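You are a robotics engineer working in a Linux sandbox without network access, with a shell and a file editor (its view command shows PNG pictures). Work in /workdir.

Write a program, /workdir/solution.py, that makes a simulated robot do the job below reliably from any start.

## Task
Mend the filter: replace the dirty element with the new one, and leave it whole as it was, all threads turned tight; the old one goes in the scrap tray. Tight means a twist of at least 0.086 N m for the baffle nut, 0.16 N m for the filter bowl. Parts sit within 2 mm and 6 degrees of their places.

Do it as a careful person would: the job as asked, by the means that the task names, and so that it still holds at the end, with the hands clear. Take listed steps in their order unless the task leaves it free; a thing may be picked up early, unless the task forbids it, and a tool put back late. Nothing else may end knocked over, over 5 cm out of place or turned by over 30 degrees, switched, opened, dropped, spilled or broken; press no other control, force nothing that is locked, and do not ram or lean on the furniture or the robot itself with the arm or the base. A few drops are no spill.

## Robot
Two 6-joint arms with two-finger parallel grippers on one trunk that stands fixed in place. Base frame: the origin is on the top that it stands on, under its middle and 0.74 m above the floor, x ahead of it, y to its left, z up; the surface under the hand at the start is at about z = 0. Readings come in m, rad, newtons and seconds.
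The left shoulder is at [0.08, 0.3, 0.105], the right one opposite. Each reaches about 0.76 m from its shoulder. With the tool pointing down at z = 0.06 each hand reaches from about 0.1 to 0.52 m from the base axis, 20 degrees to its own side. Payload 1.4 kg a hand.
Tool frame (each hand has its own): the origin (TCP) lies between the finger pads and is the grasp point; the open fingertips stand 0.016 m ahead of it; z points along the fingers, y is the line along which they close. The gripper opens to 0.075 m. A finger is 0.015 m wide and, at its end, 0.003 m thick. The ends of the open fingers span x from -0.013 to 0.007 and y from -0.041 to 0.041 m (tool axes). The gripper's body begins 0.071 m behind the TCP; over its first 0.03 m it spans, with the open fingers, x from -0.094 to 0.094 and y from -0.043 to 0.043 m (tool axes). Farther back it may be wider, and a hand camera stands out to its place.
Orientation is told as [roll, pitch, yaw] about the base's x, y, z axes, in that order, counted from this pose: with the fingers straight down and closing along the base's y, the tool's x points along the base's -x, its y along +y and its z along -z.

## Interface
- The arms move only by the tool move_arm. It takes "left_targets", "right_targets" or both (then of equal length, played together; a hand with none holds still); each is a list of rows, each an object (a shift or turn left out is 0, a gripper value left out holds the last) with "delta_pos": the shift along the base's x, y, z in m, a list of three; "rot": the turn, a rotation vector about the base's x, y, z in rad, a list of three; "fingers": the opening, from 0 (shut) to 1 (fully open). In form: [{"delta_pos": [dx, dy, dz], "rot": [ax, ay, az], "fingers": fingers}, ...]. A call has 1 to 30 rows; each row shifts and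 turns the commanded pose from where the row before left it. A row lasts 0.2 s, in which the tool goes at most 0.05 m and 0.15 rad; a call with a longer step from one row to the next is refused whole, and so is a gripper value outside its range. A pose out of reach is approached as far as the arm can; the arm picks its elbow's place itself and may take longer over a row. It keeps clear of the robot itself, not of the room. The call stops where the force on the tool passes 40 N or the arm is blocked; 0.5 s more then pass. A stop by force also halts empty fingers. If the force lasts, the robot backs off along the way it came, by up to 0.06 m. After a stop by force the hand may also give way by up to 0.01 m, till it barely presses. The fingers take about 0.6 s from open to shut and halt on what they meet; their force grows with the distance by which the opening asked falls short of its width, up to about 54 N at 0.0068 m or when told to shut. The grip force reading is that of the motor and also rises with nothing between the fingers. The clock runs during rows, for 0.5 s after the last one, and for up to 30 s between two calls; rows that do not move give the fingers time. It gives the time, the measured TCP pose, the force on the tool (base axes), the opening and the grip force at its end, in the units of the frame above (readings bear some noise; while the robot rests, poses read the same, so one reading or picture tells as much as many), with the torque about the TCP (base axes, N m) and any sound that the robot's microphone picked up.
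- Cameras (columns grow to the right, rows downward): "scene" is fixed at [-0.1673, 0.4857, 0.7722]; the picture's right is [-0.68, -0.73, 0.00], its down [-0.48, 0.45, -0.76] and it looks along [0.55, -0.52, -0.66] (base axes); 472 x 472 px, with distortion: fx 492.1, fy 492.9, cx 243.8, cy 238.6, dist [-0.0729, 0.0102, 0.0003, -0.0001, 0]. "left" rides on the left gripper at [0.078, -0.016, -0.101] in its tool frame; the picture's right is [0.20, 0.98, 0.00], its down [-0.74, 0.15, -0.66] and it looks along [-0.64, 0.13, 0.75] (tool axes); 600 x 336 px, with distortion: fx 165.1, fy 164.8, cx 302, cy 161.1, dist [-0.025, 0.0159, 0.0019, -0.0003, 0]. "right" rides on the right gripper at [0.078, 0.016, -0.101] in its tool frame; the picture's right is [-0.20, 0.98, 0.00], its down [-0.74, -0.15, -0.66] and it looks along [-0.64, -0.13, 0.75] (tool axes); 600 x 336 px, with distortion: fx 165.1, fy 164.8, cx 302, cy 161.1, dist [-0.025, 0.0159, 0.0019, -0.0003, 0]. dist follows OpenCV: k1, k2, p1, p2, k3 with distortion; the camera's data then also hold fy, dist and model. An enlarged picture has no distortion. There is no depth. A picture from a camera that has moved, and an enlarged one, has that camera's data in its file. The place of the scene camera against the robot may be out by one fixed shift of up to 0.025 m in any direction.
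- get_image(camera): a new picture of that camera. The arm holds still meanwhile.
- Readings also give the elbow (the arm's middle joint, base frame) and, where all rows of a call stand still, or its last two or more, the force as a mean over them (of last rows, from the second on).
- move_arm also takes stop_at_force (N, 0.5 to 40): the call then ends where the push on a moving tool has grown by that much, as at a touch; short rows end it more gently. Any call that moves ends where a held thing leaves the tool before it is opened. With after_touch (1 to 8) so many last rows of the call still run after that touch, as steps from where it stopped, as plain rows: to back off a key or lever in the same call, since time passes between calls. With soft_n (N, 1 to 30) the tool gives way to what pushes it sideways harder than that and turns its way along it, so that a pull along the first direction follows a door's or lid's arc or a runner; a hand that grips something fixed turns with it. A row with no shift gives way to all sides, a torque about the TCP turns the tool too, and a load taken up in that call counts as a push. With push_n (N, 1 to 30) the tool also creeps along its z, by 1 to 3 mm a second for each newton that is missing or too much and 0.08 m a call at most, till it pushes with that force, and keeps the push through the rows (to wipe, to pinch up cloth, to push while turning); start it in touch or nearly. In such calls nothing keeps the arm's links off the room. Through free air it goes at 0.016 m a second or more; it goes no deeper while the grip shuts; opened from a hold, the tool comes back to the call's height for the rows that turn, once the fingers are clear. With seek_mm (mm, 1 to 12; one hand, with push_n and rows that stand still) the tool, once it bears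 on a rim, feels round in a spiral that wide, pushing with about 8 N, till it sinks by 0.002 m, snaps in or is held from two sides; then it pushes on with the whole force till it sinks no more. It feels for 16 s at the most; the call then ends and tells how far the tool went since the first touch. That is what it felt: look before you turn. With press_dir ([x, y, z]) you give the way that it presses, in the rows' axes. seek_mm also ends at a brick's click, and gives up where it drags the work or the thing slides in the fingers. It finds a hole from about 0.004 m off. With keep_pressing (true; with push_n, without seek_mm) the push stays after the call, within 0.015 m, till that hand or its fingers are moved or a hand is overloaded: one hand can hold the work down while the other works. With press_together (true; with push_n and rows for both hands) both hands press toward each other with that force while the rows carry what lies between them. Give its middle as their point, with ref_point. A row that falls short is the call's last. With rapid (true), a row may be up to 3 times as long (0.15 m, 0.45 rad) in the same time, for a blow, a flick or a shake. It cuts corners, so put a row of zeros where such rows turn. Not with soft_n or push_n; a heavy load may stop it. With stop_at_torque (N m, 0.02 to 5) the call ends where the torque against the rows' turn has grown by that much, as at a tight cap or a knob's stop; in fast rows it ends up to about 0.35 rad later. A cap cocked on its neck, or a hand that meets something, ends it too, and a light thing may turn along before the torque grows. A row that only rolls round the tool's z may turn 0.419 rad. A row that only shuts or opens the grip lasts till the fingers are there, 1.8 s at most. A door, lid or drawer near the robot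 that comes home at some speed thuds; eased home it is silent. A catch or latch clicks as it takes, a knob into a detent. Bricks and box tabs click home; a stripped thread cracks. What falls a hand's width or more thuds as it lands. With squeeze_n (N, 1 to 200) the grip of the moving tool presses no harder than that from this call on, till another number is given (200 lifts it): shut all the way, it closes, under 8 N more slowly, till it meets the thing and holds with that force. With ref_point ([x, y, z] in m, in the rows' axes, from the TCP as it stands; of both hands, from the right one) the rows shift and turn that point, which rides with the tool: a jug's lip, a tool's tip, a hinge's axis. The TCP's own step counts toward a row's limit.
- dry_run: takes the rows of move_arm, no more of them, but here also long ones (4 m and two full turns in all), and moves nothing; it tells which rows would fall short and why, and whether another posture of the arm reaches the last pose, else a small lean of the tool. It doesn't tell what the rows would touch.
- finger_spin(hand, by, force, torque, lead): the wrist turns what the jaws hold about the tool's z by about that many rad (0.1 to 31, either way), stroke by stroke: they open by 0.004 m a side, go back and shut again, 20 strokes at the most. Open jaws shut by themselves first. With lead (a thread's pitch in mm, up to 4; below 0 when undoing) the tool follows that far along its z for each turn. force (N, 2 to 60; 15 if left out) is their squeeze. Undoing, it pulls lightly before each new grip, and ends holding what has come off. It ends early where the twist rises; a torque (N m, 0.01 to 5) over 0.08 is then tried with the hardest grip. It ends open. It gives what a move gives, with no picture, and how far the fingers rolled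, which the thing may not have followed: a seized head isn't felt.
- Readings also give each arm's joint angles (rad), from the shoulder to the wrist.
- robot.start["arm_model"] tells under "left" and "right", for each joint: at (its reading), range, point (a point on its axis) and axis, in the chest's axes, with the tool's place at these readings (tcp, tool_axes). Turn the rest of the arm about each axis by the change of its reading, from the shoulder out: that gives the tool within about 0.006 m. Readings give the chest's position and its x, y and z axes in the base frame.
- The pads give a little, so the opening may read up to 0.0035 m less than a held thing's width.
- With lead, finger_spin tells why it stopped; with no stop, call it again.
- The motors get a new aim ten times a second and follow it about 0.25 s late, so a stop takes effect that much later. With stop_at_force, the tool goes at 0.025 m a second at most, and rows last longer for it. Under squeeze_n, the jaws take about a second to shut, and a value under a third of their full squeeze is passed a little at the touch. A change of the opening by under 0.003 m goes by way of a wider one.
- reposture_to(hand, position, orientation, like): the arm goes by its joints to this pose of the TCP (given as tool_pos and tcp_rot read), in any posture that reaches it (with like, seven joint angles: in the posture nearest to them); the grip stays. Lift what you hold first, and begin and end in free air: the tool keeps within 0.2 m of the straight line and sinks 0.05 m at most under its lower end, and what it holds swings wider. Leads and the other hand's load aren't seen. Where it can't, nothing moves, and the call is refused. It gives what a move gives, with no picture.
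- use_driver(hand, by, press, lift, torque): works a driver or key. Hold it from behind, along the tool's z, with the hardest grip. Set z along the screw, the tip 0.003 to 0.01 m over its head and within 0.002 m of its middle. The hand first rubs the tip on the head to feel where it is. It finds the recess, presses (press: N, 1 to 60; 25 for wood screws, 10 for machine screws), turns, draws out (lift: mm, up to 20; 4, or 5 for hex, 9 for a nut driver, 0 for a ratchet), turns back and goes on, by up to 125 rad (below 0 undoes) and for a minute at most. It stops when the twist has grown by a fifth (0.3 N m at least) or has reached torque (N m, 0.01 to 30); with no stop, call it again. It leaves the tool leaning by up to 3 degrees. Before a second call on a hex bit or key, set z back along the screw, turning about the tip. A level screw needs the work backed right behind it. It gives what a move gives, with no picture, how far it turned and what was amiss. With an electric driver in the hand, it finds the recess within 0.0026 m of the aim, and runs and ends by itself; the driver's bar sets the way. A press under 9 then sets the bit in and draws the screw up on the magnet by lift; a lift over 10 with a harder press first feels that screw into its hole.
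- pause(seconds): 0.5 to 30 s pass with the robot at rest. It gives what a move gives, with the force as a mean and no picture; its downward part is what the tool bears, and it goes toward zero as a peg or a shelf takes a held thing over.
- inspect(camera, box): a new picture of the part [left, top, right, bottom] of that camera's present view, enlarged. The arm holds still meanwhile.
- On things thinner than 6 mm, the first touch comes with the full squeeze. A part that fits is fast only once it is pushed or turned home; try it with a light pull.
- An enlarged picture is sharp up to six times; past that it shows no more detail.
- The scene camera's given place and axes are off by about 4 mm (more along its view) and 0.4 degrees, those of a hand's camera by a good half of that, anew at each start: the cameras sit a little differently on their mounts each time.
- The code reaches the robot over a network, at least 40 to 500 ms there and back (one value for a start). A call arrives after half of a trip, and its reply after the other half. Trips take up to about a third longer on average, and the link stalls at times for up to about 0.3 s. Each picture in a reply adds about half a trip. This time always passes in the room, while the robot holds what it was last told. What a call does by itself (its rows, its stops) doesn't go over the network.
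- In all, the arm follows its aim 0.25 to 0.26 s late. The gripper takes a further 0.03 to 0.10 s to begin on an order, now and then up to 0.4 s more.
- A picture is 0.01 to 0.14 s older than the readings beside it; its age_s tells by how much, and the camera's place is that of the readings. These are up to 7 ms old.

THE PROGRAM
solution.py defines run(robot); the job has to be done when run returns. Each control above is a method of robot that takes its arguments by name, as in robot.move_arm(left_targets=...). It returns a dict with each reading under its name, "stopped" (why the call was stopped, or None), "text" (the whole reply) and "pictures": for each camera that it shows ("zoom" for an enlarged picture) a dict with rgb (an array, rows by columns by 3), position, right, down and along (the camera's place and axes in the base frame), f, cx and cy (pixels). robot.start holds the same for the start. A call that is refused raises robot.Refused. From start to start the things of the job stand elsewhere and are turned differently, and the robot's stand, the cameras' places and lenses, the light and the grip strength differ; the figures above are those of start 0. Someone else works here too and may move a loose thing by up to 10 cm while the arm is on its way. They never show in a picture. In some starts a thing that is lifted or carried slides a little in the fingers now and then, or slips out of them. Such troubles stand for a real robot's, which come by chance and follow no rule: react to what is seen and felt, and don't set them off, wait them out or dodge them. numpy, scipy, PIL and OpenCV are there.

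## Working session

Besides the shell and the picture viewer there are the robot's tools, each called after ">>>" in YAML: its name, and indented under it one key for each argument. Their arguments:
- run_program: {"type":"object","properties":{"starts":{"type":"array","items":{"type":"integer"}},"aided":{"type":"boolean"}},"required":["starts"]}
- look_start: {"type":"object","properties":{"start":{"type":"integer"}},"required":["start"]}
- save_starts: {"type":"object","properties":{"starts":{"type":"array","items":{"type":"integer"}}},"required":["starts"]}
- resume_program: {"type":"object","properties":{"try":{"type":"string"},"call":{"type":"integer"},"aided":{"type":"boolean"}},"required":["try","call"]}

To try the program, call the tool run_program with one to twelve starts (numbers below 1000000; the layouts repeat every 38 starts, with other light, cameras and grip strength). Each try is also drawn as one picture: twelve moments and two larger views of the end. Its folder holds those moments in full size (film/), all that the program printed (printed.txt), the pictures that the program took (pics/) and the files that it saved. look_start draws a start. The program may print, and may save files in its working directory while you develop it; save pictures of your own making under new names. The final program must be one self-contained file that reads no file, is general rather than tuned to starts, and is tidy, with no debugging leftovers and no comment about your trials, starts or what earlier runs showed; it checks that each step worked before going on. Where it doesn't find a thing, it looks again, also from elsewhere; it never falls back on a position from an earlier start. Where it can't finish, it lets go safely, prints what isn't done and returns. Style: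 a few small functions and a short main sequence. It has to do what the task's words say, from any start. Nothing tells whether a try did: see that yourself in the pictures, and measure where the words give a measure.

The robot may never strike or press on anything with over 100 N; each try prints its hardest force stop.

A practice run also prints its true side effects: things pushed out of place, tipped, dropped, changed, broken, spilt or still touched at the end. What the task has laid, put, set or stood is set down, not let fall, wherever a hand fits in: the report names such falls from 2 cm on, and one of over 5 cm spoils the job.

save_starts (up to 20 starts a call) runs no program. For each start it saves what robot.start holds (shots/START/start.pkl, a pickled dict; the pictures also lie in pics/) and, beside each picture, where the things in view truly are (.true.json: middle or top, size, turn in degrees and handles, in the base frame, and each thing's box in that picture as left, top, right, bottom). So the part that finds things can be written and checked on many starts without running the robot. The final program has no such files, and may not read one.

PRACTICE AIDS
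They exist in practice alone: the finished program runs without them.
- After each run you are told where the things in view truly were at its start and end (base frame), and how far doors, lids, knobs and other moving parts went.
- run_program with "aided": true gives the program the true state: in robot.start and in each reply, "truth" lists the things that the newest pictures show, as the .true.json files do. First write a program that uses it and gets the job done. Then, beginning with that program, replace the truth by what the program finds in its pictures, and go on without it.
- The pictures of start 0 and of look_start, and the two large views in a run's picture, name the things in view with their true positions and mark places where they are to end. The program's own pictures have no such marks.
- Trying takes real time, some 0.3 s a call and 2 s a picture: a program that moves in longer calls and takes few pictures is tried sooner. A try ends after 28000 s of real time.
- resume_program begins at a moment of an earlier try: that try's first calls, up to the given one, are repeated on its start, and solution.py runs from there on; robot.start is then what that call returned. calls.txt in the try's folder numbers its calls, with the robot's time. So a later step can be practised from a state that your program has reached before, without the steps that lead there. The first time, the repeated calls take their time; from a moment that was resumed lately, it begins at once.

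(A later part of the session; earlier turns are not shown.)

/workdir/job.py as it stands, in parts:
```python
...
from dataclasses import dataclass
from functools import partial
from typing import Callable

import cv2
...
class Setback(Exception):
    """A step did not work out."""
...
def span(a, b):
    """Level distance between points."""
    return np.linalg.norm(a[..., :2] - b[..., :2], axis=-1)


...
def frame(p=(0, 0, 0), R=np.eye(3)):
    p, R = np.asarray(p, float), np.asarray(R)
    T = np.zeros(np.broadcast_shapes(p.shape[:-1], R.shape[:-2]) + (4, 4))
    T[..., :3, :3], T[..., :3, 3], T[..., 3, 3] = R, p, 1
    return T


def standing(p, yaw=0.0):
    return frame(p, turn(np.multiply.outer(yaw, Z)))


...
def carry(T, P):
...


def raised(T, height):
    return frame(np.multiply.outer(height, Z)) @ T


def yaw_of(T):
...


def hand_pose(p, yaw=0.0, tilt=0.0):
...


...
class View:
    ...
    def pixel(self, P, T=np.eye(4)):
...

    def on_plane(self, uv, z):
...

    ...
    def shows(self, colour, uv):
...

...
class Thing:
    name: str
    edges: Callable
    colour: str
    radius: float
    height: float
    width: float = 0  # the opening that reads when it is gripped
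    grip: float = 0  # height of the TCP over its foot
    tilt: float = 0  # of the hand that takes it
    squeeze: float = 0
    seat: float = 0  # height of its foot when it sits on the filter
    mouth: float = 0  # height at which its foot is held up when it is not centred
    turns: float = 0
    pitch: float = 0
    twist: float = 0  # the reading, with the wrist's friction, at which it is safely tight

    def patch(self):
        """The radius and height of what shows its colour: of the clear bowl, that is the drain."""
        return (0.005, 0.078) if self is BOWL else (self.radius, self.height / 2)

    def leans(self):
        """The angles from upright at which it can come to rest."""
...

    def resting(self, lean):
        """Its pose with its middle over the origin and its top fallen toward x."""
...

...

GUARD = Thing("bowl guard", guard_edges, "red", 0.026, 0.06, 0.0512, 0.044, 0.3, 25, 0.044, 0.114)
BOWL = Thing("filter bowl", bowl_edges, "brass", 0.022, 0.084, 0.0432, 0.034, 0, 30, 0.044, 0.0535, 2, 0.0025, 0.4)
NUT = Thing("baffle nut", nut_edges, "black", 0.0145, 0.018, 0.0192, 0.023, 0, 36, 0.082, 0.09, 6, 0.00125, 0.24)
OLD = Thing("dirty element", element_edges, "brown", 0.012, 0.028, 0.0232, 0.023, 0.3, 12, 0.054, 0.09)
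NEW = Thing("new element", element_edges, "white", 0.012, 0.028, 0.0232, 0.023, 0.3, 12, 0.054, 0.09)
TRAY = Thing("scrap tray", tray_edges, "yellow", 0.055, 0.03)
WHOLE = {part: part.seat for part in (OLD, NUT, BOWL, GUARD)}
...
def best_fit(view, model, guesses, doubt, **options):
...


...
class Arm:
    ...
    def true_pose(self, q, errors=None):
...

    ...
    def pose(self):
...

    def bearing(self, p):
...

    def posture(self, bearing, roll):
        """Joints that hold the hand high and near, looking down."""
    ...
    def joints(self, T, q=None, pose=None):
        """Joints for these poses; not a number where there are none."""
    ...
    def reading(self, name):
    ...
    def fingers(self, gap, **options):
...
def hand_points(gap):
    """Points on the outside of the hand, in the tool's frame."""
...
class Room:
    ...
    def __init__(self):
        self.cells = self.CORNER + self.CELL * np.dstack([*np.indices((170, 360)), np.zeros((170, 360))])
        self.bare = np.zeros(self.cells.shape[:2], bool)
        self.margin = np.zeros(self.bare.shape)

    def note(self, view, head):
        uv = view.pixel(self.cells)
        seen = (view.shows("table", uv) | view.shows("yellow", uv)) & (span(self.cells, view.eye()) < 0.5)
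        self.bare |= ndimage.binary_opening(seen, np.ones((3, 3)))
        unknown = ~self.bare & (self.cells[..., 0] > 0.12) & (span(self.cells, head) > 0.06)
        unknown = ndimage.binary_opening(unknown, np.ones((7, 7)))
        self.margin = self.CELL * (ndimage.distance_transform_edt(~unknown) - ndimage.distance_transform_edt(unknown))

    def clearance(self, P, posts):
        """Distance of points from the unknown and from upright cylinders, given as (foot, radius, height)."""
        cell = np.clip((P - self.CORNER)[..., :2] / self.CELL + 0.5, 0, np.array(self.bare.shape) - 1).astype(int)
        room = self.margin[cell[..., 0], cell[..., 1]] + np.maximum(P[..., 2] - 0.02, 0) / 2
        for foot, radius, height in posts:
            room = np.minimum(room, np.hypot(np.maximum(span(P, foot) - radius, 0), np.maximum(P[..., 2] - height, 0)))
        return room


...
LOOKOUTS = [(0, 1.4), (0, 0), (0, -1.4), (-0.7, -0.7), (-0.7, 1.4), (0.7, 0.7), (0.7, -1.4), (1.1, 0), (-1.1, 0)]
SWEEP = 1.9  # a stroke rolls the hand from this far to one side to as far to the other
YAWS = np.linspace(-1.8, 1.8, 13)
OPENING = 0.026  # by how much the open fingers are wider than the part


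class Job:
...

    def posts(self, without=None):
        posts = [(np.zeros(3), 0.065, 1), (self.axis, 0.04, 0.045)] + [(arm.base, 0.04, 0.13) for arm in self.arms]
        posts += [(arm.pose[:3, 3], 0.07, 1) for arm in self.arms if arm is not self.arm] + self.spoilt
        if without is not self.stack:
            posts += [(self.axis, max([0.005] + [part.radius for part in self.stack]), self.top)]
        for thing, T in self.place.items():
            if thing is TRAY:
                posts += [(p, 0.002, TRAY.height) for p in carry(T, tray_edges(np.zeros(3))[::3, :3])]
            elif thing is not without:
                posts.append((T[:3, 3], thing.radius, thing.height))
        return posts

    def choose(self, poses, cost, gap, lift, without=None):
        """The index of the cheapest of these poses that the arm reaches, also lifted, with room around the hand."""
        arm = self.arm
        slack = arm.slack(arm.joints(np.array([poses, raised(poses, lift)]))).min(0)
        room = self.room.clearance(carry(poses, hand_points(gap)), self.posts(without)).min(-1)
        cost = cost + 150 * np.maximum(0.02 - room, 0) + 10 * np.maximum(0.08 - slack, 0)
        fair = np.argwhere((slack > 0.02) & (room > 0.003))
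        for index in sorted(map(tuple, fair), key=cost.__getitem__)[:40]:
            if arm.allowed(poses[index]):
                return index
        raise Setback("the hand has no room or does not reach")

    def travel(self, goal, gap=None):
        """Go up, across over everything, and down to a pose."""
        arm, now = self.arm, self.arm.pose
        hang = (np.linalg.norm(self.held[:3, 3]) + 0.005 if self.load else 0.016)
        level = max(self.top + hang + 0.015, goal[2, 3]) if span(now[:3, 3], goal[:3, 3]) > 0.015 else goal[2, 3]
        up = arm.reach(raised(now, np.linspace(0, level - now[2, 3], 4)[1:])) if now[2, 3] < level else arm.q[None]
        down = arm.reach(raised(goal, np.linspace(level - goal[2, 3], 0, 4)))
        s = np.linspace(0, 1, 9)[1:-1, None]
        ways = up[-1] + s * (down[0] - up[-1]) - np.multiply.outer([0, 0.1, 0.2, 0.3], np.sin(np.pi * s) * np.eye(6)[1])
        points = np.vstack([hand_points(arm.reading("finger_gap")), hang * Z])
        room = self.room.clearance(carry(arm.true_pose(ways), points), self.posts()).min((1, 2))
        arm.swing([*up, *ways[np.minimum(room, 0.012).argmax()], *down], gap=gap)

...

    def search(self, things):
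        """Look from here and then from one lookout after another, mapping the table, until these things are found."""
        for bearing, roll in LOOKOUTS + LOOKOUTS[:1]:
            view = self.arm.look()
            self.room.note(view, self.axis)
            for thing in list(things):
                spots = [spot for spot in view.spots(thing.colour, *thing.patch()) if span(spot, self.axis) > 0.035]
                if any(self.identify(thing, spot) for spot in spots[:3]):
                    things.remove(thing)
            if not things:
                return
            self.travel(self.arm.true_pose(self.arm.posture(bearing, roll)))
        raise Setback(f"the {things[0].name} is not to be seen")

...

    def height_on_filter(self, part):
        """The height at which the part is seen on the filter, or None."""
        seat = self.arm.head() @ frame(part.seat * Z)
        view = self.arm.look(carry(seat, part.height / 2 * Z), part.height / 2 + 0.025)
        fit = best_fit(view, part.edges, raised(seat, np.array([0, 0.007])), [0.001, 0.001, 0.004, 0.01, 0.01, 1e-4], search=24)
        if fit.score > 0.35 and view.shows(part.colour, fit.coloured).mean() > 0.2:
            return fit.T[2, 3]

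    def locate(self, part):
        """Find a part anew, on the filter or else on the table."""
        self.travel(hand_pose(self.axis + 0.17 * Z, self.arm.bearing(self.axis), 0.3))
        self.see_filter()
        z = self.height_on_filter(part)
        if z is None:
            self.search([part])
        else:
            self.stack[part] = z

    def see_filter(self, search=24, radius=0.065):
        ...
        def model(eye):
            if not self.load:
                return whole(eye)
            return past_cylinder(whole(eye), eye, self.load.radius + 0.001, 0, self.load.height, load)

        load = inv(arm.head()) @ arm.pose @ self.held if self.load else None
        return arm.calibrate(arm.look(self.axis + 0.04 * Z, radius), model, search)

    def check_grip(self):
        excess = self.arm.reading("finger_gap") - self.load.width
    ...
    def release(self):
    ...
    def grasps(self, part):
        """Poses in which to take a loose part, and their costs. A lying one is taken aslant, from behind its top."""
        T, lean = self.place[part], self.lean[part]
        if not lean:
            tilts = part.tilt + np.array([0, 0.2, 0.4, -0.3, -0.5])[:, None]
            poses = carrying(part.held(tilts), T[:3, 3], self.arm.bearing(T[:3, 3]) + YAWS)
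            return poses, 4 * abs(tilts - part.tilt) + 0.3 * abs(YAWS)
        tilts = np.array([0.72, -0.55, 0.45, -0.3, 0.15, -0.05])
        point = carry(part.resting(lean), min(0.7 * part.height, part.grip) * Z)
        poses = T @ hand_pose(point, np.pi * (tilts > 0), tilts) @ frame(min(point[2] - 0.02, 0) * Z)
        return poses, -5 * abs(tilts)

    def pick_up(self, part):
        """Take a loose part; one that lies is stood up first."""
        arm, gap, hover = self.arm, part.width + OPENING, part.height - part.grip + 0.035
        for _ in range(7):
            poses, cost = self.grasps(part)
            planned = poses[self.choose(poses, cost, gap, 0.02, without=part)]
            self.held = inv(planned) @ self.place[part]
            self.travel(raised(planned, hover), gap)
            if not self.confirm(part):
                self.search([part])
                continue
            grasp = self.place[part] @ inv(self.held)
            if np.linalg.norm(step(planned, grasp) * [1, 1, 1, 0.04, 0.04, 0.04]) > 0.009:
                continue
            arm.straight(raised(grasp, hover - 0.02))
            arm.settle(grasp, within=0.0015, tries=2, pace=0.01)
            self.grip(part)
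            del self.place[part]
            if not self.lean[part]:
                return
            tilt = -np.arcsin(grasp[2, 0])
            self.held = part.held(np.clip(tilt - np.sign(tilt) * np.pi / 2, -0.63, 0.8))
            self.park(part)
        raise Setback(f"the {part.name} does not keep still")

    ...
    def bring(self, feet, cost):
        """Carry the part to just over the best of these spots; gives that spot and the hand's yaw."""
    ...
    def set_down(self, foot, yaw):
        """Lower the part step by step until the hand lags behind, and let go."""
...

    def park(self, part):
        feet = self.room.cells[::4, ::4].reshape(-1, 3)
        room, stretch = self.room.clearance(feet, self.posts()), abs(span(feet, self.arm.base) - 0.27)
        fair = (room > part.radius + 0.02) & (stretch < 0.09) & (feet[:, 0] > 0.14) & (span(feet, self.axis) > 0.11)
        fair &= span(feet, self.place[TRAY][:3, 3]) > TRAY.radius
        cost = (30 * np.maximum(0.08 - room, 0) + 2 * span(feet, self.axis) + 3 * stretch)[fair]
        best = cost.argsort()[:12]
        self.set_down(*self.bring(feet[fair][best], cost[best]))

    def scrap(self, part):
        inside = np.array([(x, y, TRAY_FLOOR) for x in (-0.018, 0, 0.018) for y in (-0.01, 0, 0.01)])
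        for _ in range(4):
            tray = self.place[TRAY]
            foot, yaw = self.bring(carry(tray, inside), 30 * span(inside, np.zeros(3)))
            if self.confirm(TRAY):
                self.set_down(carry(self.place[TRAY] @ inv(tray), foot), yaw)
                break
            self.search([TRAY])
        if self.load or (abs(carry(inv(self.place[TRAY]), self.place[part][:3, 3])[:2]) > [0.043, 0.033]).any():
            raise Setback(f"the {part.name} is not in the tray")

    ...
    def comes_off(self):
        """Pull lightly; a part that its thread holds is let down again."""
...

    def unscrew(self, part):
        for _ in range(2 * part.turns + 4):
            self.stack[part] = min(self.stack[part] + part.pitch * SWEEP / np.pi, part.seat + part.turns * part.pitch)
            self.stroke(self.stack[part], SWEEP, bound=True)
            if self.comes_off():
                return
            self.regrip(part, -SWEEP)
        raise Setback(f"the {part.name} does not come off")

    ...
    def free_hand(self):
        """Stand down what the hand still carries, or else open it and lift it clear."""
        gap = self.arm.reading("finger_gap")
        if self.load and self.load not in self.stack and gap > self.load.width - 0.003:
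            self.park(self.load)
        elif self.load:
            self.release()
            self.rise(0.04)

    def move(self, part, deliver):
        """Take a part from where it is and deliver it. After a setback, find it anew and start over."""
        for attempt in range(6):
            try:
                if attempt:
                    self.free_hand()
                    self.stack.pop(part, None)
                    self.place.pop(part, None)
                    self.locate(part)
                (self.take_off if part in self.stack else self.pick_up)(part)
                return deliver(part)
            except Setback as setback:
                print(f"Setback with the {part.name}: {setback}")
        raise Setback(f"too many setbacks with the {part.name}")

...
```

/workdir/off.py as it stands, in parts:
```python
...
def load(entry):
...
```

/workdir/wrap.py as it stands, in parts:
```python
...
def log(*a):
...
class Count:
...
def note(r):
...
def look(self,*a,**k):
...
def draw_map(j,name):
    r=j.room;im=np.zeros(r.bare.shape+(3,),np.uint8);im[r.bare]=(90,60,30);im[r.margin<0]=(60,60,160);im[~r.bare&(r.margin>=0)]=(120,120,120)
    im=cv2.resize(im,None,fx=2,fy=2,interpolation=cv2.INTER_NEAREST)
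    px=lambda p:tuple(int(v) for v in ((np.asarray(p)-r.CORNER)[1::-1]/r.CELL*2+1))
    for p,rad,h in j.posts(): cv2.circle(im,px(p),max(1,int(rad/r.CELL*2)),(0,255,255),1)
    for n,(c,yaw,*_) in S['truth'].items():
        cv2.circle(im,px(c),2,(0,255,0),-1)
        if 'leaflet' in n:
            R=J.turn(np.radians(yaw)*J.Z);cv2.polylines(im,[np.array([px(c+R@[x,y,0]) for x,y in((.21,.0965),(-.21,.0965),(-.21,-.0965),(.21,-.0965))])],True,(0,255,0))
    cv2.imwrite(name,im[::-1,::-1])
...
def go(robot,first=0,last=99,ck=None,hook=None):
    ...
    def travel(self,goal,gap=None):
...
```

View /tmp/s.png

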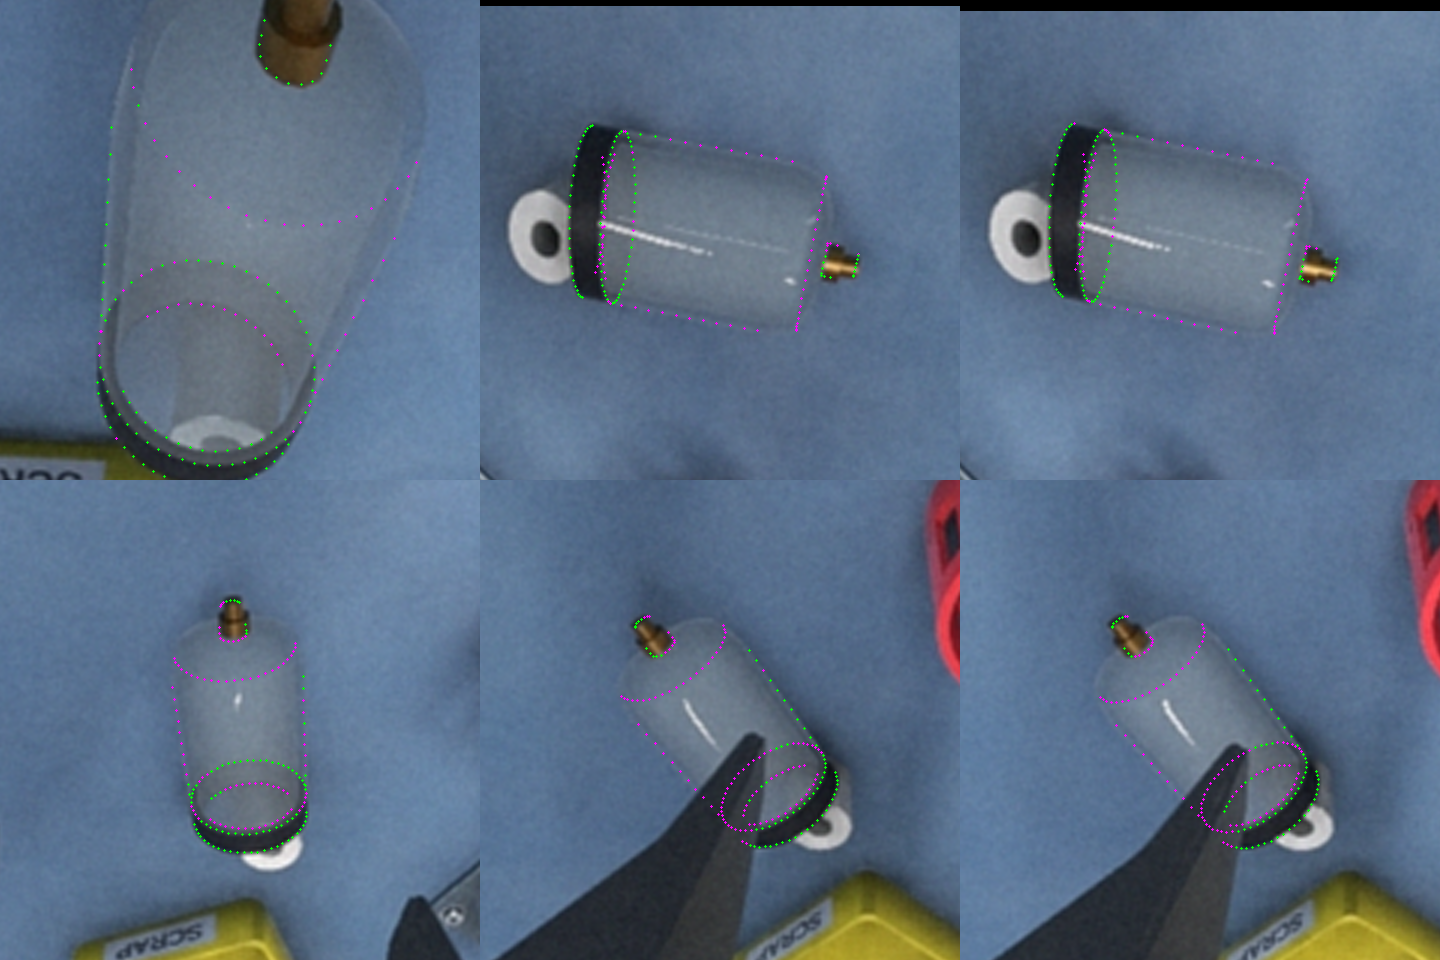

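```bash
cd /workdir && for s in 19 29 21 24 11 23; do echo == $s; grep -h "tighten\|height_on_filter \(baffle\|filter\)" runs/023_start$s/log.txt | grep -v "z None" | sed -E 's/tcp \[[^]]*\]//; s/foot-axis.*//' | cut -c1-170; done
```

```text
== 19
[377 689] tighten baffle nut True  roll -1.63 lean 0 gap 0.0187 F [7.2, -5.4, 3.3] Mz 0.4 
[382 693] height_on_filter baffle nut   est None lean 0.0 true ([0.368, 0.075, 0.091], -57.0, 0, 382) z 0.08254735655019868
[418 769] tighten filter bowl True  roll 0.36 lean 1 gap 0.0432 F [-2.4, 3.5, 0.3] Mz 0.52 
[423 773] height_on_filter filter bowl   est None lean 0.0 true ([0.368, 0.075, 0.086], 12.0, 0, 423) z 0.044776751189760614
== 29
[264 449] tighten baffle nut True  roll -1.51 lean 0 gap 0.0187 F [-0.6, -1.0, 0.3] Mz 0.33 
[269 452] height_on_filter baffle nut   est None lean 0.0 true ([0.218, -0.325, 0.091], -56.0, 0, 269) z 0.08353760136802381
[319 534] tighten filter bowl True  roll 0.29 lean 0 gap 0.0432 F [2.1, 1.2, 1.0] Mz 0.66 
[324 537] height_on_filter filter bowl   est None lean 0.0 true ([0.218, -0.325, 0.086], 71.0, 0, 324) z 0.04542251734351411
== 21
[353 591] tighten baffle nut True  roll -1.56 lean 0 gap 0.0189 F [0.4, -1.0, -0.4] Mz 0.38 
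[358 594] height_on_filter baffle nut   est None lean 0.0 true ([0.268, -0.275, 0.091], -33.0, 0, 358) z 0.08241717142649431
[424 707] tighten filter bowl True  roll 0.18 lean 0 gap 0.0432 F [-2.2, 1.0, -0.7] Mz 0.55 
[429 710] height_on_filter filter bowl   est None lean 0.0 true ([0.268, -0.275, 0.086], 56.0, 0, 429) z 0.04466204311294746
== 24
[191 346] height_on_filter baffle nut   est None lean 0.0 true ([0.268, 0.075, 0.099], -85.0, 0, 191) z 0.08922863588055
[387 701] tighten baffle nut True  roll -1.41 lean 0 gap 0.0188 F [2.0, -4.7, 2.0] Mz 0.31 
[392 704] height_on_filter baffle nut   est None lean 0.0 true ([0.268, 0.075, 0.091], -18.0, 0, 392) z 0.08238569570102261
== 11
[308 496] tighten baffle nut False  roll -1.91 lean 0 gap 0.0189 F [2.0, -2.6, 2.6] Mz 0.24 
[317 508] tighten baffle nut True  roll 1.71 lean 0 gap 0.0189 F [-3.6, 0.9, -0.6] Mz 0.26 
[322 511] height_on_filter baffle nut   est None lean 0.0 true ([0.268, -0.375, 0.091], -53.0, 0, 322) z 0.08169944964486728
[355 572] tighten filter bowl True  roll 0.53 lean 0 gap 0.0431 F [-2.8, 0.8, -0.4] Mz 0.46 
[360 576] height_on_filter filter bowl   est None lean 0.0 true ([0.268, -0.375, 0.086], 57.0, 0, 360) z 0.044029242100156636
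== 23
[324 492] tighten baffle nut True  roll -1.54 lean 1 gap 0.0189 F [2.7, -0.7, 1.6] Mz 0.3 
[329 494] height_on_filter baffle nut   est None lean 0.0 true ([0.268, -0.325, 0.091], -61.0, 0, 329) z 0.08207107212943568
[364 555] tighten filter bowl True  roll 0.54 lean 0 gap 0.043 F [-6.2, 0.9, -0.4] Mz 0.73 
[369 558] height_on_filter filter bowl   est None lean 0.0 true ([0.268, -0.325, 0.086], 60.0, 0, 369) z 0.04424109730732307
```

```bash
cd /workdir && cp job.py job_v2.py && python3 - <<'EOF'
s=open('job.py').read()
def rep(a,b,n=1):
    global s
    assert s.count(a)==n,(s.count(a),a)
    s=s.replace(a,b)
rep('''    colour: str
    radius: float
''','''    colour: str
    match: tuple  # the share of its outline that a picture usually shows: upright, and toppled
    radius: float
''')
rep('''    def patch(self):
        """The radius and height of what shows its colour: of the clear bowl, that is the drain."""
        return (0.005, 0.078) if self is BOWL else (self.radius, self.height / 2)
''','''    def patches(self):
        """The colour, radius and height of what shows from afar: of the clear bowl, its drain and its ring."""
        if self is BOWL:
            return [(self.colour, 0.005, 0.078), ("black", 0.012, 0.005)]
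        return [(self.colour, self.radius, self.height / 2)]
''')
rep('''GUARD = Thing("bowl guard", guard_edges, "red", 0.026,''','''GUARD = Thing("bowl guard", guard_edges, "red", (0.75, 0.7), 0.026,''')
rep('''bowl_edges, "brass", 0.022,''','''bowl_edges, "brass", (0.6, 0.48), 0.022,''')
rep('''nut_edges, "black", 0.0145,''','''nut_edges, "black", (0.9, 0.85), 0.0145,''')
rep('''element_edges, "brown", 0.012,''','''element_edges, "brown", (0.76, 0.88), 0.012,''')
rep('''element_edges, "white", 0.012,''','''element_edges, "white", (0.76, 0.88), 0.012,''')
rep('''tray_edges, "yellow", 0.055,''','''tray_edges, "yellow", (0.62,), 0.055,''')
# room
rep('''        self.margin = np.zeros(self.bare.shape)
''','''        self.margin = self.fresh = np.zeros(self.bare.shape)  # how far the bare table reaches: ever, and when last seen
''')
rep('''        self.bare |= ndimage.binary_opening(seen, np.ones((3, 3)))
''','''        self.bare |= ndimage.binary_opening(seen, np.ones((3, 3)))
        self.fresh = self.CELL * ndimage.distance_transform_edt(ndimage.binary_closing(seen))
''')
rep('''            room = np.minimum(room, np.hypot(np.maximum(span(P, foot) - radius, 0), np.maximum(P[..., 2] - height, 0)))
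''','''            beyond = np.array([span(P, foot) - radius, P[..., 2] - height])
            room = np.minimum(room, np.hypot(*np.maximum(beyond, 0)) + np.minimum(beyond.max(0), 0))
''')
rep("YAWS = np.linspace(-1.8, 1.8, 13)","YAWS = np.linspace(-1.8, 1.8, 25)")
rep('''    def posts(self, without=None):
        posts = [(np.zeros(3), 0.065, 1), (self.axis, 0.04, 0.045)] + [(arm.base, 0.04, 0.13) for arm in self.arms]
        posts += [(arm.pose[:3, 3], 0.07, 1) for arm in self.arms if arm is not self.arm] + self.spoilt
''','''    def body(self):
        """Posts for the robot's trunk, the bases of its arms and its idle hand."""
        idle = [(arm.pose[:3, 3], 0.07, 1) for arm in self.arms if arm is not self.arm]
        return [(np.zeros(3), 0.065, 1)] + [(arm.base, 0.04, 0.13) for arm in self.arms] + idle

    def posts(self, without=None):
        posts = [(self.axis, 0.04, 0.045)] + self.spoilt
''')
rep('''        arm = self.arm
        slack = arm.slack(arm.joints(np.array([poses, raised(poses, lift)]))).min(0)
        room = self.room.clearance(carry(poses, hand_points(gap)), self.posts(without)).min(-1)
        cost = cost + 150 * np.maximum(0.02 - room, 0) + 10 * np.maximum(0.08 - slack, 0)
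        fair = np.argwhere((slack > 0.02) & (room > 0.003))
        for index in sorted(map(tuple, fair), key=cost.__getitem__)[:40]:
''','''        arm, points = self.arm, carry(poses, hand_points(gap))
        slack = arm.slack(arm.joints(np.array([poses, raised(poses, lift)]))).min(0)
        room, own = (self.room.clearance(points, posts).min(-1) for posts in (self.posts(without), self.body()))
        cost = cost + 150 * np.maximum(0.02 - np.minimum(room, own), 0) + 10 * np.maximum(0.08 - slack, 0)
        fair = np.argwhere((slack > 0.02) & (room > 0.003))
        for index in sorted(map(tuple, fair), key=cost.__getitem__)[:125]:
''')
rep("self.room.clearance(carry(arm.true_pose(ways), points), self.posts()).min((1, 2))","self.room.clearance(carry(arm.true_pose(ways), points), self.posts() + self.body()).min((1, 2))")
a=s.index("    def search(self, things):");b=s.index("    def height_on_filter")
s=s[:a]+'''    def search(self, things, near=None):
        """Look from here and then from one lookout after another, mapping the table, until these things are found.

        A first round asks for a clear match, a second for a fair one. What was lost near a place may have toppled.
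        """
        arm = self.arm
        toward = [] if near is None else [(np.clip(arm.bearing(near), -1.2, 1.2), roll) for roll in (1.4, -1.4, 0)]
        for demand, lookout in product((CLEAR, FAIR), [None] + toward + LOOKOUTS):
            if lookout:
                self.travel(arm.true_pose(arm.posture(*lookout)))
            view = arm.look()
            self.room.note(view, self.axis)
            things = [thing for thing in things if not self.identify(thing, view, thing.leans() if toward else [0], demand)]
            if not things:
                return
        raise Setback(f"the {things[0].name} is not to be seen")

    def identify(self, thing, wide, leans, demand):
        """Whether one of the patches of its colours in a picture is the thing, at one of these leans."""
        for colour, radius, height in thing.patches():
            spots = [spot for spot in wide.spots(colour, radius, height) if span(spot, self.axis) > 0.035 and spot[0] > 0]
            for spot in spots[:3]:
                view, guesses = self.arm.look(spot, thing.height + thing.radius + 0.015), {}
                for lean in leans:
                    patch = carry(thing.resting(lean), height * Z)
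                    yaws = np.arange(12) * np.pi / 6 if lean or thing is TRAY else np.zeros(1)
                    guesses[lean] = standing(view.on_plane(view.pixel(spot), patch[2]), yaws) @ frame(-patch)
                if self.measure(thing, view, guesses, demand):
                    return True
        return False

    def confirm(self, thing):
        """Whether a loose thing is still about where it was; if not, it is searched for."""
        T, lean = self.place[thing], self.lean[thing]
        view = self.arm.look(carry(T, thing.height / 2 * Z), max(thing.radius, thing.height / 2) + 0.035)
        there = self.measure(thing, view, {lean: [T]}, FAIR)
        if not there:
            self.search([thing], near=T[:3, 3])
        return there

    def measure(self, thing, view, guesses, demand):
        """Fit a loose thing from these guesses for each lean, and note its place if it is there."""
        found = []
        for lean, poses in guesses.items():
            doubt = [0.008, 0.008, 0.005, 0.01, 0.01, 0.3 if lean or thing is TRAY else 1e-4]
            fit = best_fit(view, partial(placed, thing.edges, thing.resting(lean)), poses, doubt, search=54)
            quality = fit.score / thing.match[lean > 0]
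            if quality > demand and view.shows(thing.colour, fit.coloured).mean() > 0.3:
                found.append((quality, lean, standing(fit.T[:3, 3], yaw_of(fit.T))))
        if found:
            _, self.lean[thing], self.place[thing] = max(found, key=lambda entry: entry[0])
        return bool(found)

'''+s[b:]
rep("from functools import partial\n","from functools import partial\nfrom itertools import product\n")
rep("OPENING = 0.026  # by how much the open fingers are wider than the part\n","OPENING = 0.026  # by how much the open fingers are wider than the part\nCLEAR, FAIR = 0.8, 0.6  # how well an outline matches, as a share of the usual\n")
rep('''        """Find a part anew, on the filter or else on the table."""
''','''        """Find a part anew, on the filter or else on the table."""
        near = self.place.pop(part, self.arm.pose)[:3, 3]
        self.stack.pop(part, None)
''')
rep('''        if z is None:
            self.search([part])
''','''        if z is None:
            self.search([part], near)
''')
rep('''                    self.stack.pop(part, None)
                    self.place.pop(part, None)
''','')
rep('''            if not self.confirm(part):
                self.search([part])
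                continue
''','''            if not self.confirm(part):
                continue
''')
rep('''        if not self.confirm(part):
            self.search([part])

''','''        self.confirm(part)

''')
rep('''                break
            self.search([TRAY])
''','''                break
''')
rep('''        poses = T @ hand_pose(point, np.pi * (tilts > 0), tilts) @ frame(min(point[2] - 0.02, 0) * Z)
''','''        ends = standing(np.zeros(3), np.array([[0], [np.pi * (part in (OLD, NEW))]]))
        poses = T @ ends @ hand_pose(point, np.pi * (tilts > 0), tilts) @ frame(min(point[2] - 0.02, 0) * Z)
''')
a=s.index("    def park(self, part):");b=s.index("    def scrap")
s=s[:a]+'''    def park(self, part):
        """Stand the part on a spot that is seen to be free, well away from other things and from the robot."""
        self.room.note(self.arm.look(), self.axis)
        feet, fresh = self.room.cells[::4, ::4].reshape(-1, 3), self.room.fresh[::4, ::4].ravel()
        room, stretch = self.room.clearance(feet, self.posts() + self.body()), abs(span(feet, self.arm.base) - 0.28)
        fair = (room > part.radius + 0.02) & (stretch < 0.1) & (feet[:, 0] > 0.14) & (span(feet, self.axis) > 0.11)
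        fair &= span(feet, self.place[TRAY][:3, 3]) > TRAY.radius
        cost = 30 * np.maximum(0.08 - room, 0) + 30 * np.maximum(part.radius + 0.01 - fresh, 0)
        cost = (cost + 8 * np.maximum(0.22 - feet[:, 0], 0) + 2 * span(feet, self.axis) + 3 * stretch)[fair]
        best = cost.argsort()[:12]
        self.set_down(*self.bring(feet[fair][best], cost[best]))

'''+s[b:]
rep('''    def unscrew(self, part):
''','''    def unscrew(self, part):
        if self.stack[part] != part.seat and self.comes_off():
            return
''')
rep('''        gap = self.arm.reading("finger_gap")
        if self.load and self.load not in self.stack and gap > self.load.width - 0.003:
            self.park(self.load)
        elif self.load:
            self.release()
''','''        if not self.load:
            return
        self.arm.fingers(0)
        if self.load not in self.stack and self.arm.reading("finger_gap") > 0.005:
            self.park(self.load)
        else:
            self.release()
''')
open('job.py','w').write(s)
w=open('wrap.py').read()
w=w.replace("for p,rad,h in j.posts():","for p,rad,h in j.posts()+j.body():")
open('wrap.py','w').write(w)
EOF
python3 -c "import job" && cat > solution.py <<'EOF'
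import sys,os,pickle; sys.path.insert(0,'/workdir')
import wrap
def run(robot):
    s=int(os.getcwd().split('start')[-1])
    first={12:5,24:7}[s]
    wrap.go(robot,first=first,last=first+1,ck=f'/workdir/runs/023_start{s}/ck_{first}.pkl')
EOF
```

```text
(no output)
```

>>> resume_program:
  try: "023_start12"
  call: 214
  aided: true

```text
start 12: the program ran to its end; ended at 349 s after 72 calls; force stops 0; side effects: none; picture: runs/027_start12/film.png
truly, at the start (base frame, m): new element middle [0.138, -0.249, 0.014], turned 176.0 degrees; baffle nut middle [0.268, -0.375, 0.091], turned -90.0 degrees; filter bowl middle [0.268, -0.375, 0.086], turned -90.0 degrees; bowl guard middle [0.268, -0.375, 0.074], turned -90.0 degrees; dirty element middle [0.268, -0.375, 0.068], turned -90.0 degrees; scrap tray top [0.119, -0.486, 0.004], turned 141.0 degrees; signal tower leaflet middle [0.537, 0.185, 0.133], turned -90.0 degrees; air filter leaflet middle [0.458, -0.431, 0.133], turned -93.0 degrees; buzzer middle [0.318, 0.06, 0.014], turned 90.0 degrees; scrap tray middle [0.119, -0.486, 0.015], turned -39.0 degrees; red lens middle [0.198, 0.08, 0.029], turned 90.0 degrees; green lens middle [0.228, -0.005, 0.029], turned 90.0 degrees
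truly, at the end (base frame, m): new element middle [0.268, -0.375, 0.068], turned 152.0 degrees; baffle nut middle [0.219, -0.12, 0.009], turned -114.0 degrees; filter bowl middle [0.298, -0.197, 0.042], turned -8.0 degrees; bowl guard middle [0.28, -0.501, 0.03], turned -114.0 degrees; dirty element middle [0.118, -0.485, 0.018], turned 166.0 degrees; scrap tray top [0.119, -0.486, 0.004], turned 141.0 degrees; air filter leaflet middle [0.458, -0.431, 0.133], turned -93.0 degrees; scrap tray middle [0.119, -0.486, 0.015], turned -39.0 degrees; red lens middle [0.198, 0.08, 0.029], turned 90.0 degrees; buzzer middle [0.318, 0.06, 0.014], turned 90.0 degrees; signal tower leaflet middle [0.537, 0.185, 0.133], turned -90.0 degrees; green lens middle [0.228, -0.005, 0.029], turned 90.0 degrees
DONE t 348 calls 286
```

>>> resume_program:
  try: "023_start24"
  call: 392
  aided: true

```text
start 24: the program ran to its end; ended at 790 s after 45 calls; force stops 0; side effects: none; picture: runs/028_start24/film.png
truly, at the start (base frame, m): new element middle [0.177, 0.071, 0.014], turned 115.0 degrees; baffle nut middle [0.268, 0.075, 0.091], turned -90.0 degrees; filter bowl middle [0.268, 0.075, 0.086], turned -90.0 degrees; bowl guard middle [0.268, 0.075, 0.074], turned -90.0 degrees; scrap tray top [0.279, -0.088, 0.004], turned 127.0 degrees; air filter leaflet middle [0.481, 0.147, 0.133], turned -97.0 degrees; green lens middle [0.228, 0.445, 0.029], turned 90.0 degrees; buzzer middle [0.318, 0.51, 0.014], turned 90.0 degrees; scrap tray middle [0.279, -0.088, 0.015], turned -53.0 degrees; red lens middle [0.198, 0.53, 0.029], turned 90.0 degrees; signal tower leaflet middle [0.537, 0.635, 0.133], turned -90.0 degrees
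truly, at the end (base frame, m): new element middle [0.268, 0.075, 0.068], turned -172.0 degrees; baffle nut middle [0.268, 0.075, 0.091], turned -18.0 degrees; filter bowl middle [0.268, 0.075, 0.086], turned 118.0 degrees; bowl guard middle [0.303, 0.203, 0.03], turned -65.0 degrees; dirty element middle [0.278, -0.089, 0.018], turned -2.0 degrees; scrap tray top [0.279, -0.088, 0.004], turned 127.0 degrees; scrap tray middle [0.279, -0.088, 0.015], turned -53.0 degrees; air filter leaflet middle [0.481, 0.147, 0.133], turned -97.0 degrees; green lens middle [0.228, 0.445, 0.029], turned 90.0 degrees
DONE t 789 calls 437
```

```bash
cd /workdir; cut -c1-190 runs/027_start12/log.txt | head -24; cut -c1-190 runs/028_start24/log.txt | head -24
```

```text
[214 318] === STEP 5 put on the new element
[269 331] travel  tcp [136.0, -248.7, 62.1] roll 0.47 lean 12 gap 0.0492 F [2.3, -1.9, 2.2] Mz 0.05 
[270 331]   fit measure 0.80 d [-2.2, 0.9, 0.4] [0.3, 0.1, -0.0]
[270 331] measure new element True  est [137.5, -248.7, 15.5] lean 0.0 true ([0.138, -0.249, 0.014], 176.0, 0, 270)
[273 336] grip new element  tcp [134.5, -250.1, 23.8] roll 0.46 lean 12 gap 0.0233 F [0.6, -0.9, 1.3] Mz -0.02 foot-axis [-133.5, 126.0, 0.8] 
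[273 336] pick_up new element  tcp [134.5, -250.1, 23.8] roll 0.46 lean 12 gap 0.0233 F [0.6, -0.9, 1.3] Mz -0.02 foot-axis [-133.5, 126.0, 0.8] 
[275 339] travel  tcp [266.6, -376.2, 122.8] roll 0.01 lean 11 gap 0.0233 F [-2.0, 2.1, -0.5] Mz -0.08 foot-axis [-1.2, -1.1, 99.8] 
[276 339]   fit see_load 0.71 d [1.5, -0.4, 0.4] [0.1, -0.1, 0.0]
[276 339] see_load   est [270.1, -377.4, 114.2] lean 0.0 true ([0.27, -0.376, 0.113], 151.0, 1, 276) held [-8.0, 0.1, 21.5] [11.5, -0.1]
[277 339]   fit calibrate 0.69 d [-2.2, 0.1, 2.0] [-0.1, 0.1, -0.2]
[280 343] enters new element True tcp [266.8, -374.4, 105.4] roll -0.01 lean 11 gap 0.0233 F [1.2, 0.0, 1.8] Mz -0.01 foot-axis [0.3, 0.4, 82.8] 
[281 345] press_home new element  tcp [267.1, -374.1, 76.0] roll -0.01 lean 12 gap 0.0233 F [0.7, -0.3, 4.6] Mz 0.1 foot-axis [0.4, 0.7, 53.4] 
[284 348] let_go  tcp [267.7, -373.9, 116.1] roll -0.02 lean 12 gap 0.0496 F [1.5, -1.9, -1.9] Mz 0.0 
[285 348]   fit calibrate 0.73 d [-0.3, 0.7, 0.3] [0.1, -0.3, -0.1]
[286 348]   fit height_on_filter 0.90 d [-0.1, 0.6, 1.7] [0.0, 0.2, -0.0]
[286 348] height_on_filter new element   est None lean 0.0 true ([0.268, -0.375, 0.068], 152.0, 0, 286) z 0.05571593469704649
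[392 706] === STEP 7 screw the filter bowl tight
[394 709] travel  tcp [159.7, 22.0, 120.7] roll -0.39 lean 0 gap 0.0688 F [0.0, 1.6, 0.3] Mz -0.01 
[395 709]   fit measure 0.01 d [-0.7, -1.0, 0.1] [0.0, 0.0, -0.0]
[395 709] measure filter bowl False  est [160.0, 20.8, 43.4] lean 0.0 true ([0.101, -0.051, 0.042], -77.0, 0, 395)
[397 709]   fit measure 0.61 d [0.1, 1.3, 0.9] [-0.3, 0.1, 0.0]
[397 709]   fit measure 0.31 d [-13.2, 4.0, -0.2] [0.0, 0.0, 20.7]
[397 709] measure filter bowl True  est [99.0, -55.5, 42.9] lean 0.0 true ([0.101, -0.051, 0.042], -77.0, 0, 397)
[397 709] search   
[399 715] travel  tcp [100.0, -54.4, 119.1] roll -1.53 lean 0 gap 0.0688 F [0.5, 2.2, 0.6] Mz 0.09 
[400 715]   fit measure 0.67 d [-0.5, -1.0, 1.0] [-0.5, 0.4, -0.0]
[400 715] measure filter bowl True  est [98.5, -56.5, 43.9] lean 0.0 true ([0.101, -0.051, 0.042], -77.0, 0, 400)
[403 721] grip filter bowl  tcp [99.8, -55.0, 35.0] roll -1.53 lean 0 gap 0.0432 F [0.1, 0.7, 0.5] Mz -0.04 foot-axis [-169.3, -128.4, 1.0] 
[403 721] pick_up filter bowl  tcp [99.8, -55.0, 35.0] roll -1.53 lean 0 gap 0.0432 F [0.1, 0.7, 0.5] Mz -0.04 foot-axis [-169.3, -128.4, 1.0] 
[406 730] travel  tcp [265.7, 69.5, 143.5] roll 1.89 lean 0 gap 0.0432 F [3.0, -2.7, 2.8] Mz -0.05 foot-axis [-1.1, -0.7, 109.5] 
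[407 730]   fit see_load 0.77 d [-0.4, -1.1, 10.4] [-0.6, 0.6, 0.0]
[407 730] see_load   est [266.0, 69.6, 153.9] lean 0.0 true ([0.266, 0.072, 0.154], 119.0, 1, 407) held [-0.8, -0.2, 31.6] [0.8, -0.0]
[408 730]   fit calibrate 0.77 d [0.8, 0.4, -0.1] [-0.0, 0.2, 0.2]
[413 741] stroke True tcp [267.6, 70.6, 78.6] roll -1.90 lean 2 gap 0.0432 F [3.5, -5.2, 4.0] Mz 0.07 foot-axis [-0.1, -1.2, 47.1] 
[415 743] comes_off False tcp [267.5, 70.3, 78.6] roll -1.89 lean 2 gap 0.0432 F [2.3, 2.1, 0.0] Mz -0.11 foot-axis [-0.1, -1.4, 47.1] 
[415 743] enters filter bowl True tcp [267.5, 70.3, 78.6] roll -1.89 lean 2 gap 0.0432 F [2.3, 2.1, 0.0] Mz -0.11 foot-axis [-0.1, -1.4, 47.1] 
[417 748] stroke True tcp [266.3, 69.4, 83.1] roll 1.90 lean 0 gap 0.0688 F [3.2, -2.0, 1.2] Mz -0.06 
[418 751] grip filter bowl  tcp [265.5, 69.9, 83.0] roll 1.90 lean 1 gap 0.0432 F [2.9, -2.7, 2.1] Mz 0.01 foot-axis [0.0, 0.0, 47.5] 
[419 756] stroke True tcp [268.8, 71.1, 82.8] roll -1.89 lean 0 gap 0.0432 F [1.1, -2.5, 2.7] Mz 0.13 foot-axis [-2.0, -1.2, 47.3] 
[421 761] stroke True tcp [267.4, 69.1, 79.9] roll 1.90 lean 0 gap 0.0692 F [3.3, -2.0, -0.1] Mz -0.03 
```

```bash
cd /workdir && cat > solution.py <<'EOF'
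import sys; sys.path.insert(0,'/workdir')
import wrap
def run(robot):
    wrap.go(robot)
EOF
cat > ev.py <<'EOF'
import sys,re,glob,numpy as np
for run in sorted(glob.glob(f'runs/{sys.argv[1]}_*'),key=lambda r:int(r.split('start')[1])):
    o=[];L=open(run+'/log.txt').read().split('\n');step=-1;tw=[];low={};last={};t0=0
    for i,l in enumerate(L):
        if '=== STEP' in l:
            step=l.split()[4]
            if step=='1': t0=l.split()[0][1:]
        at=f"s{step}@{l.split()[0][1:]}" if l.strip() else ''
        m=re.search(r'fit (\w+) ([\d.]+) d (\[.*?\])',l)
        if m and step not in('0',-1) and m[1]!='measure':
            k,sc,d=m[1],float(m[2]),np.array(eval(m[3]));low[k[:3]]=min(low.get(k[:3],1),sc)
            if k=='calibrate' and (sc<.36 or abs(d).max()>5): o.append(f"{at} cal {sc} {d.round().astype(int).tolist()}")
        m=re.search(r'\] (?:grip|DROPPED) (bowl guard|filter bowl|baffle nut|dirty element|new element)',l)
        if m: last.pop(m[1],None)
        m=re.search(r'measure (.+?) (True|False)\s+est (.+?) lean (\S+) true \((\[.*?\]), (\S+), (\S+),',l)
        if m:
            p=np.array(eval(m[5]))
            if m[2]=='True' and np.linalg.norm(np.array(eval(m[3]))[:2]/1000-p[:2])>.03: o.append(f"{at} FALSE {m[1]}")
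            if m[1] in last and np.linalg.norm(p-last[m[1]])>.004: o.append(f"{at} moved {m[1]} {np.linalg.norm(p-last[m[1]])*1000:.0f}")
            last[m[1]]=p
        m=re.search(r'see_load.*held (\[.*?\]) (\[.*?\])',l)
        if m:
            h=eval(m[1]);nom={'5':22,'6':23,'7':34,'8':42.5}.get(step,0)
            if abs(h[2]-nom)>4: o.append(f"{at} slid {h[2]-nom:.0f}")
        m=re.search(r'tighten .* True.* Mz (\S+)',l)
        if m: tw.append(float(m[1]))
        if 'enters' in l and 'False' in l: o.append(f"{at} NOENTER")
        if 'SETBACK' in l: o.append(f"{at} SB"+l.split('SETBACK in')[1].split('tcp')[0][:70])
        if 'SHORT' in l: o.append(f"{at} SHORT")
        if 'HEARD' in l and 'pop' not in l and 'snap' not in l: o.append(f"{at}"+l.split('HEARD')[1])
    try: end=open(run+'/printed.txt').read().strip().split('\n')[-1][:60]
    except: end='?'
    print(run[9:],end,'sv',t0,'tw',tw,list(low.values()),'|',' | '.join(o[:int(sys.argv[2]) if len(sys.argv)>2 else 10]))
EOF
```

```text
(no output)
```

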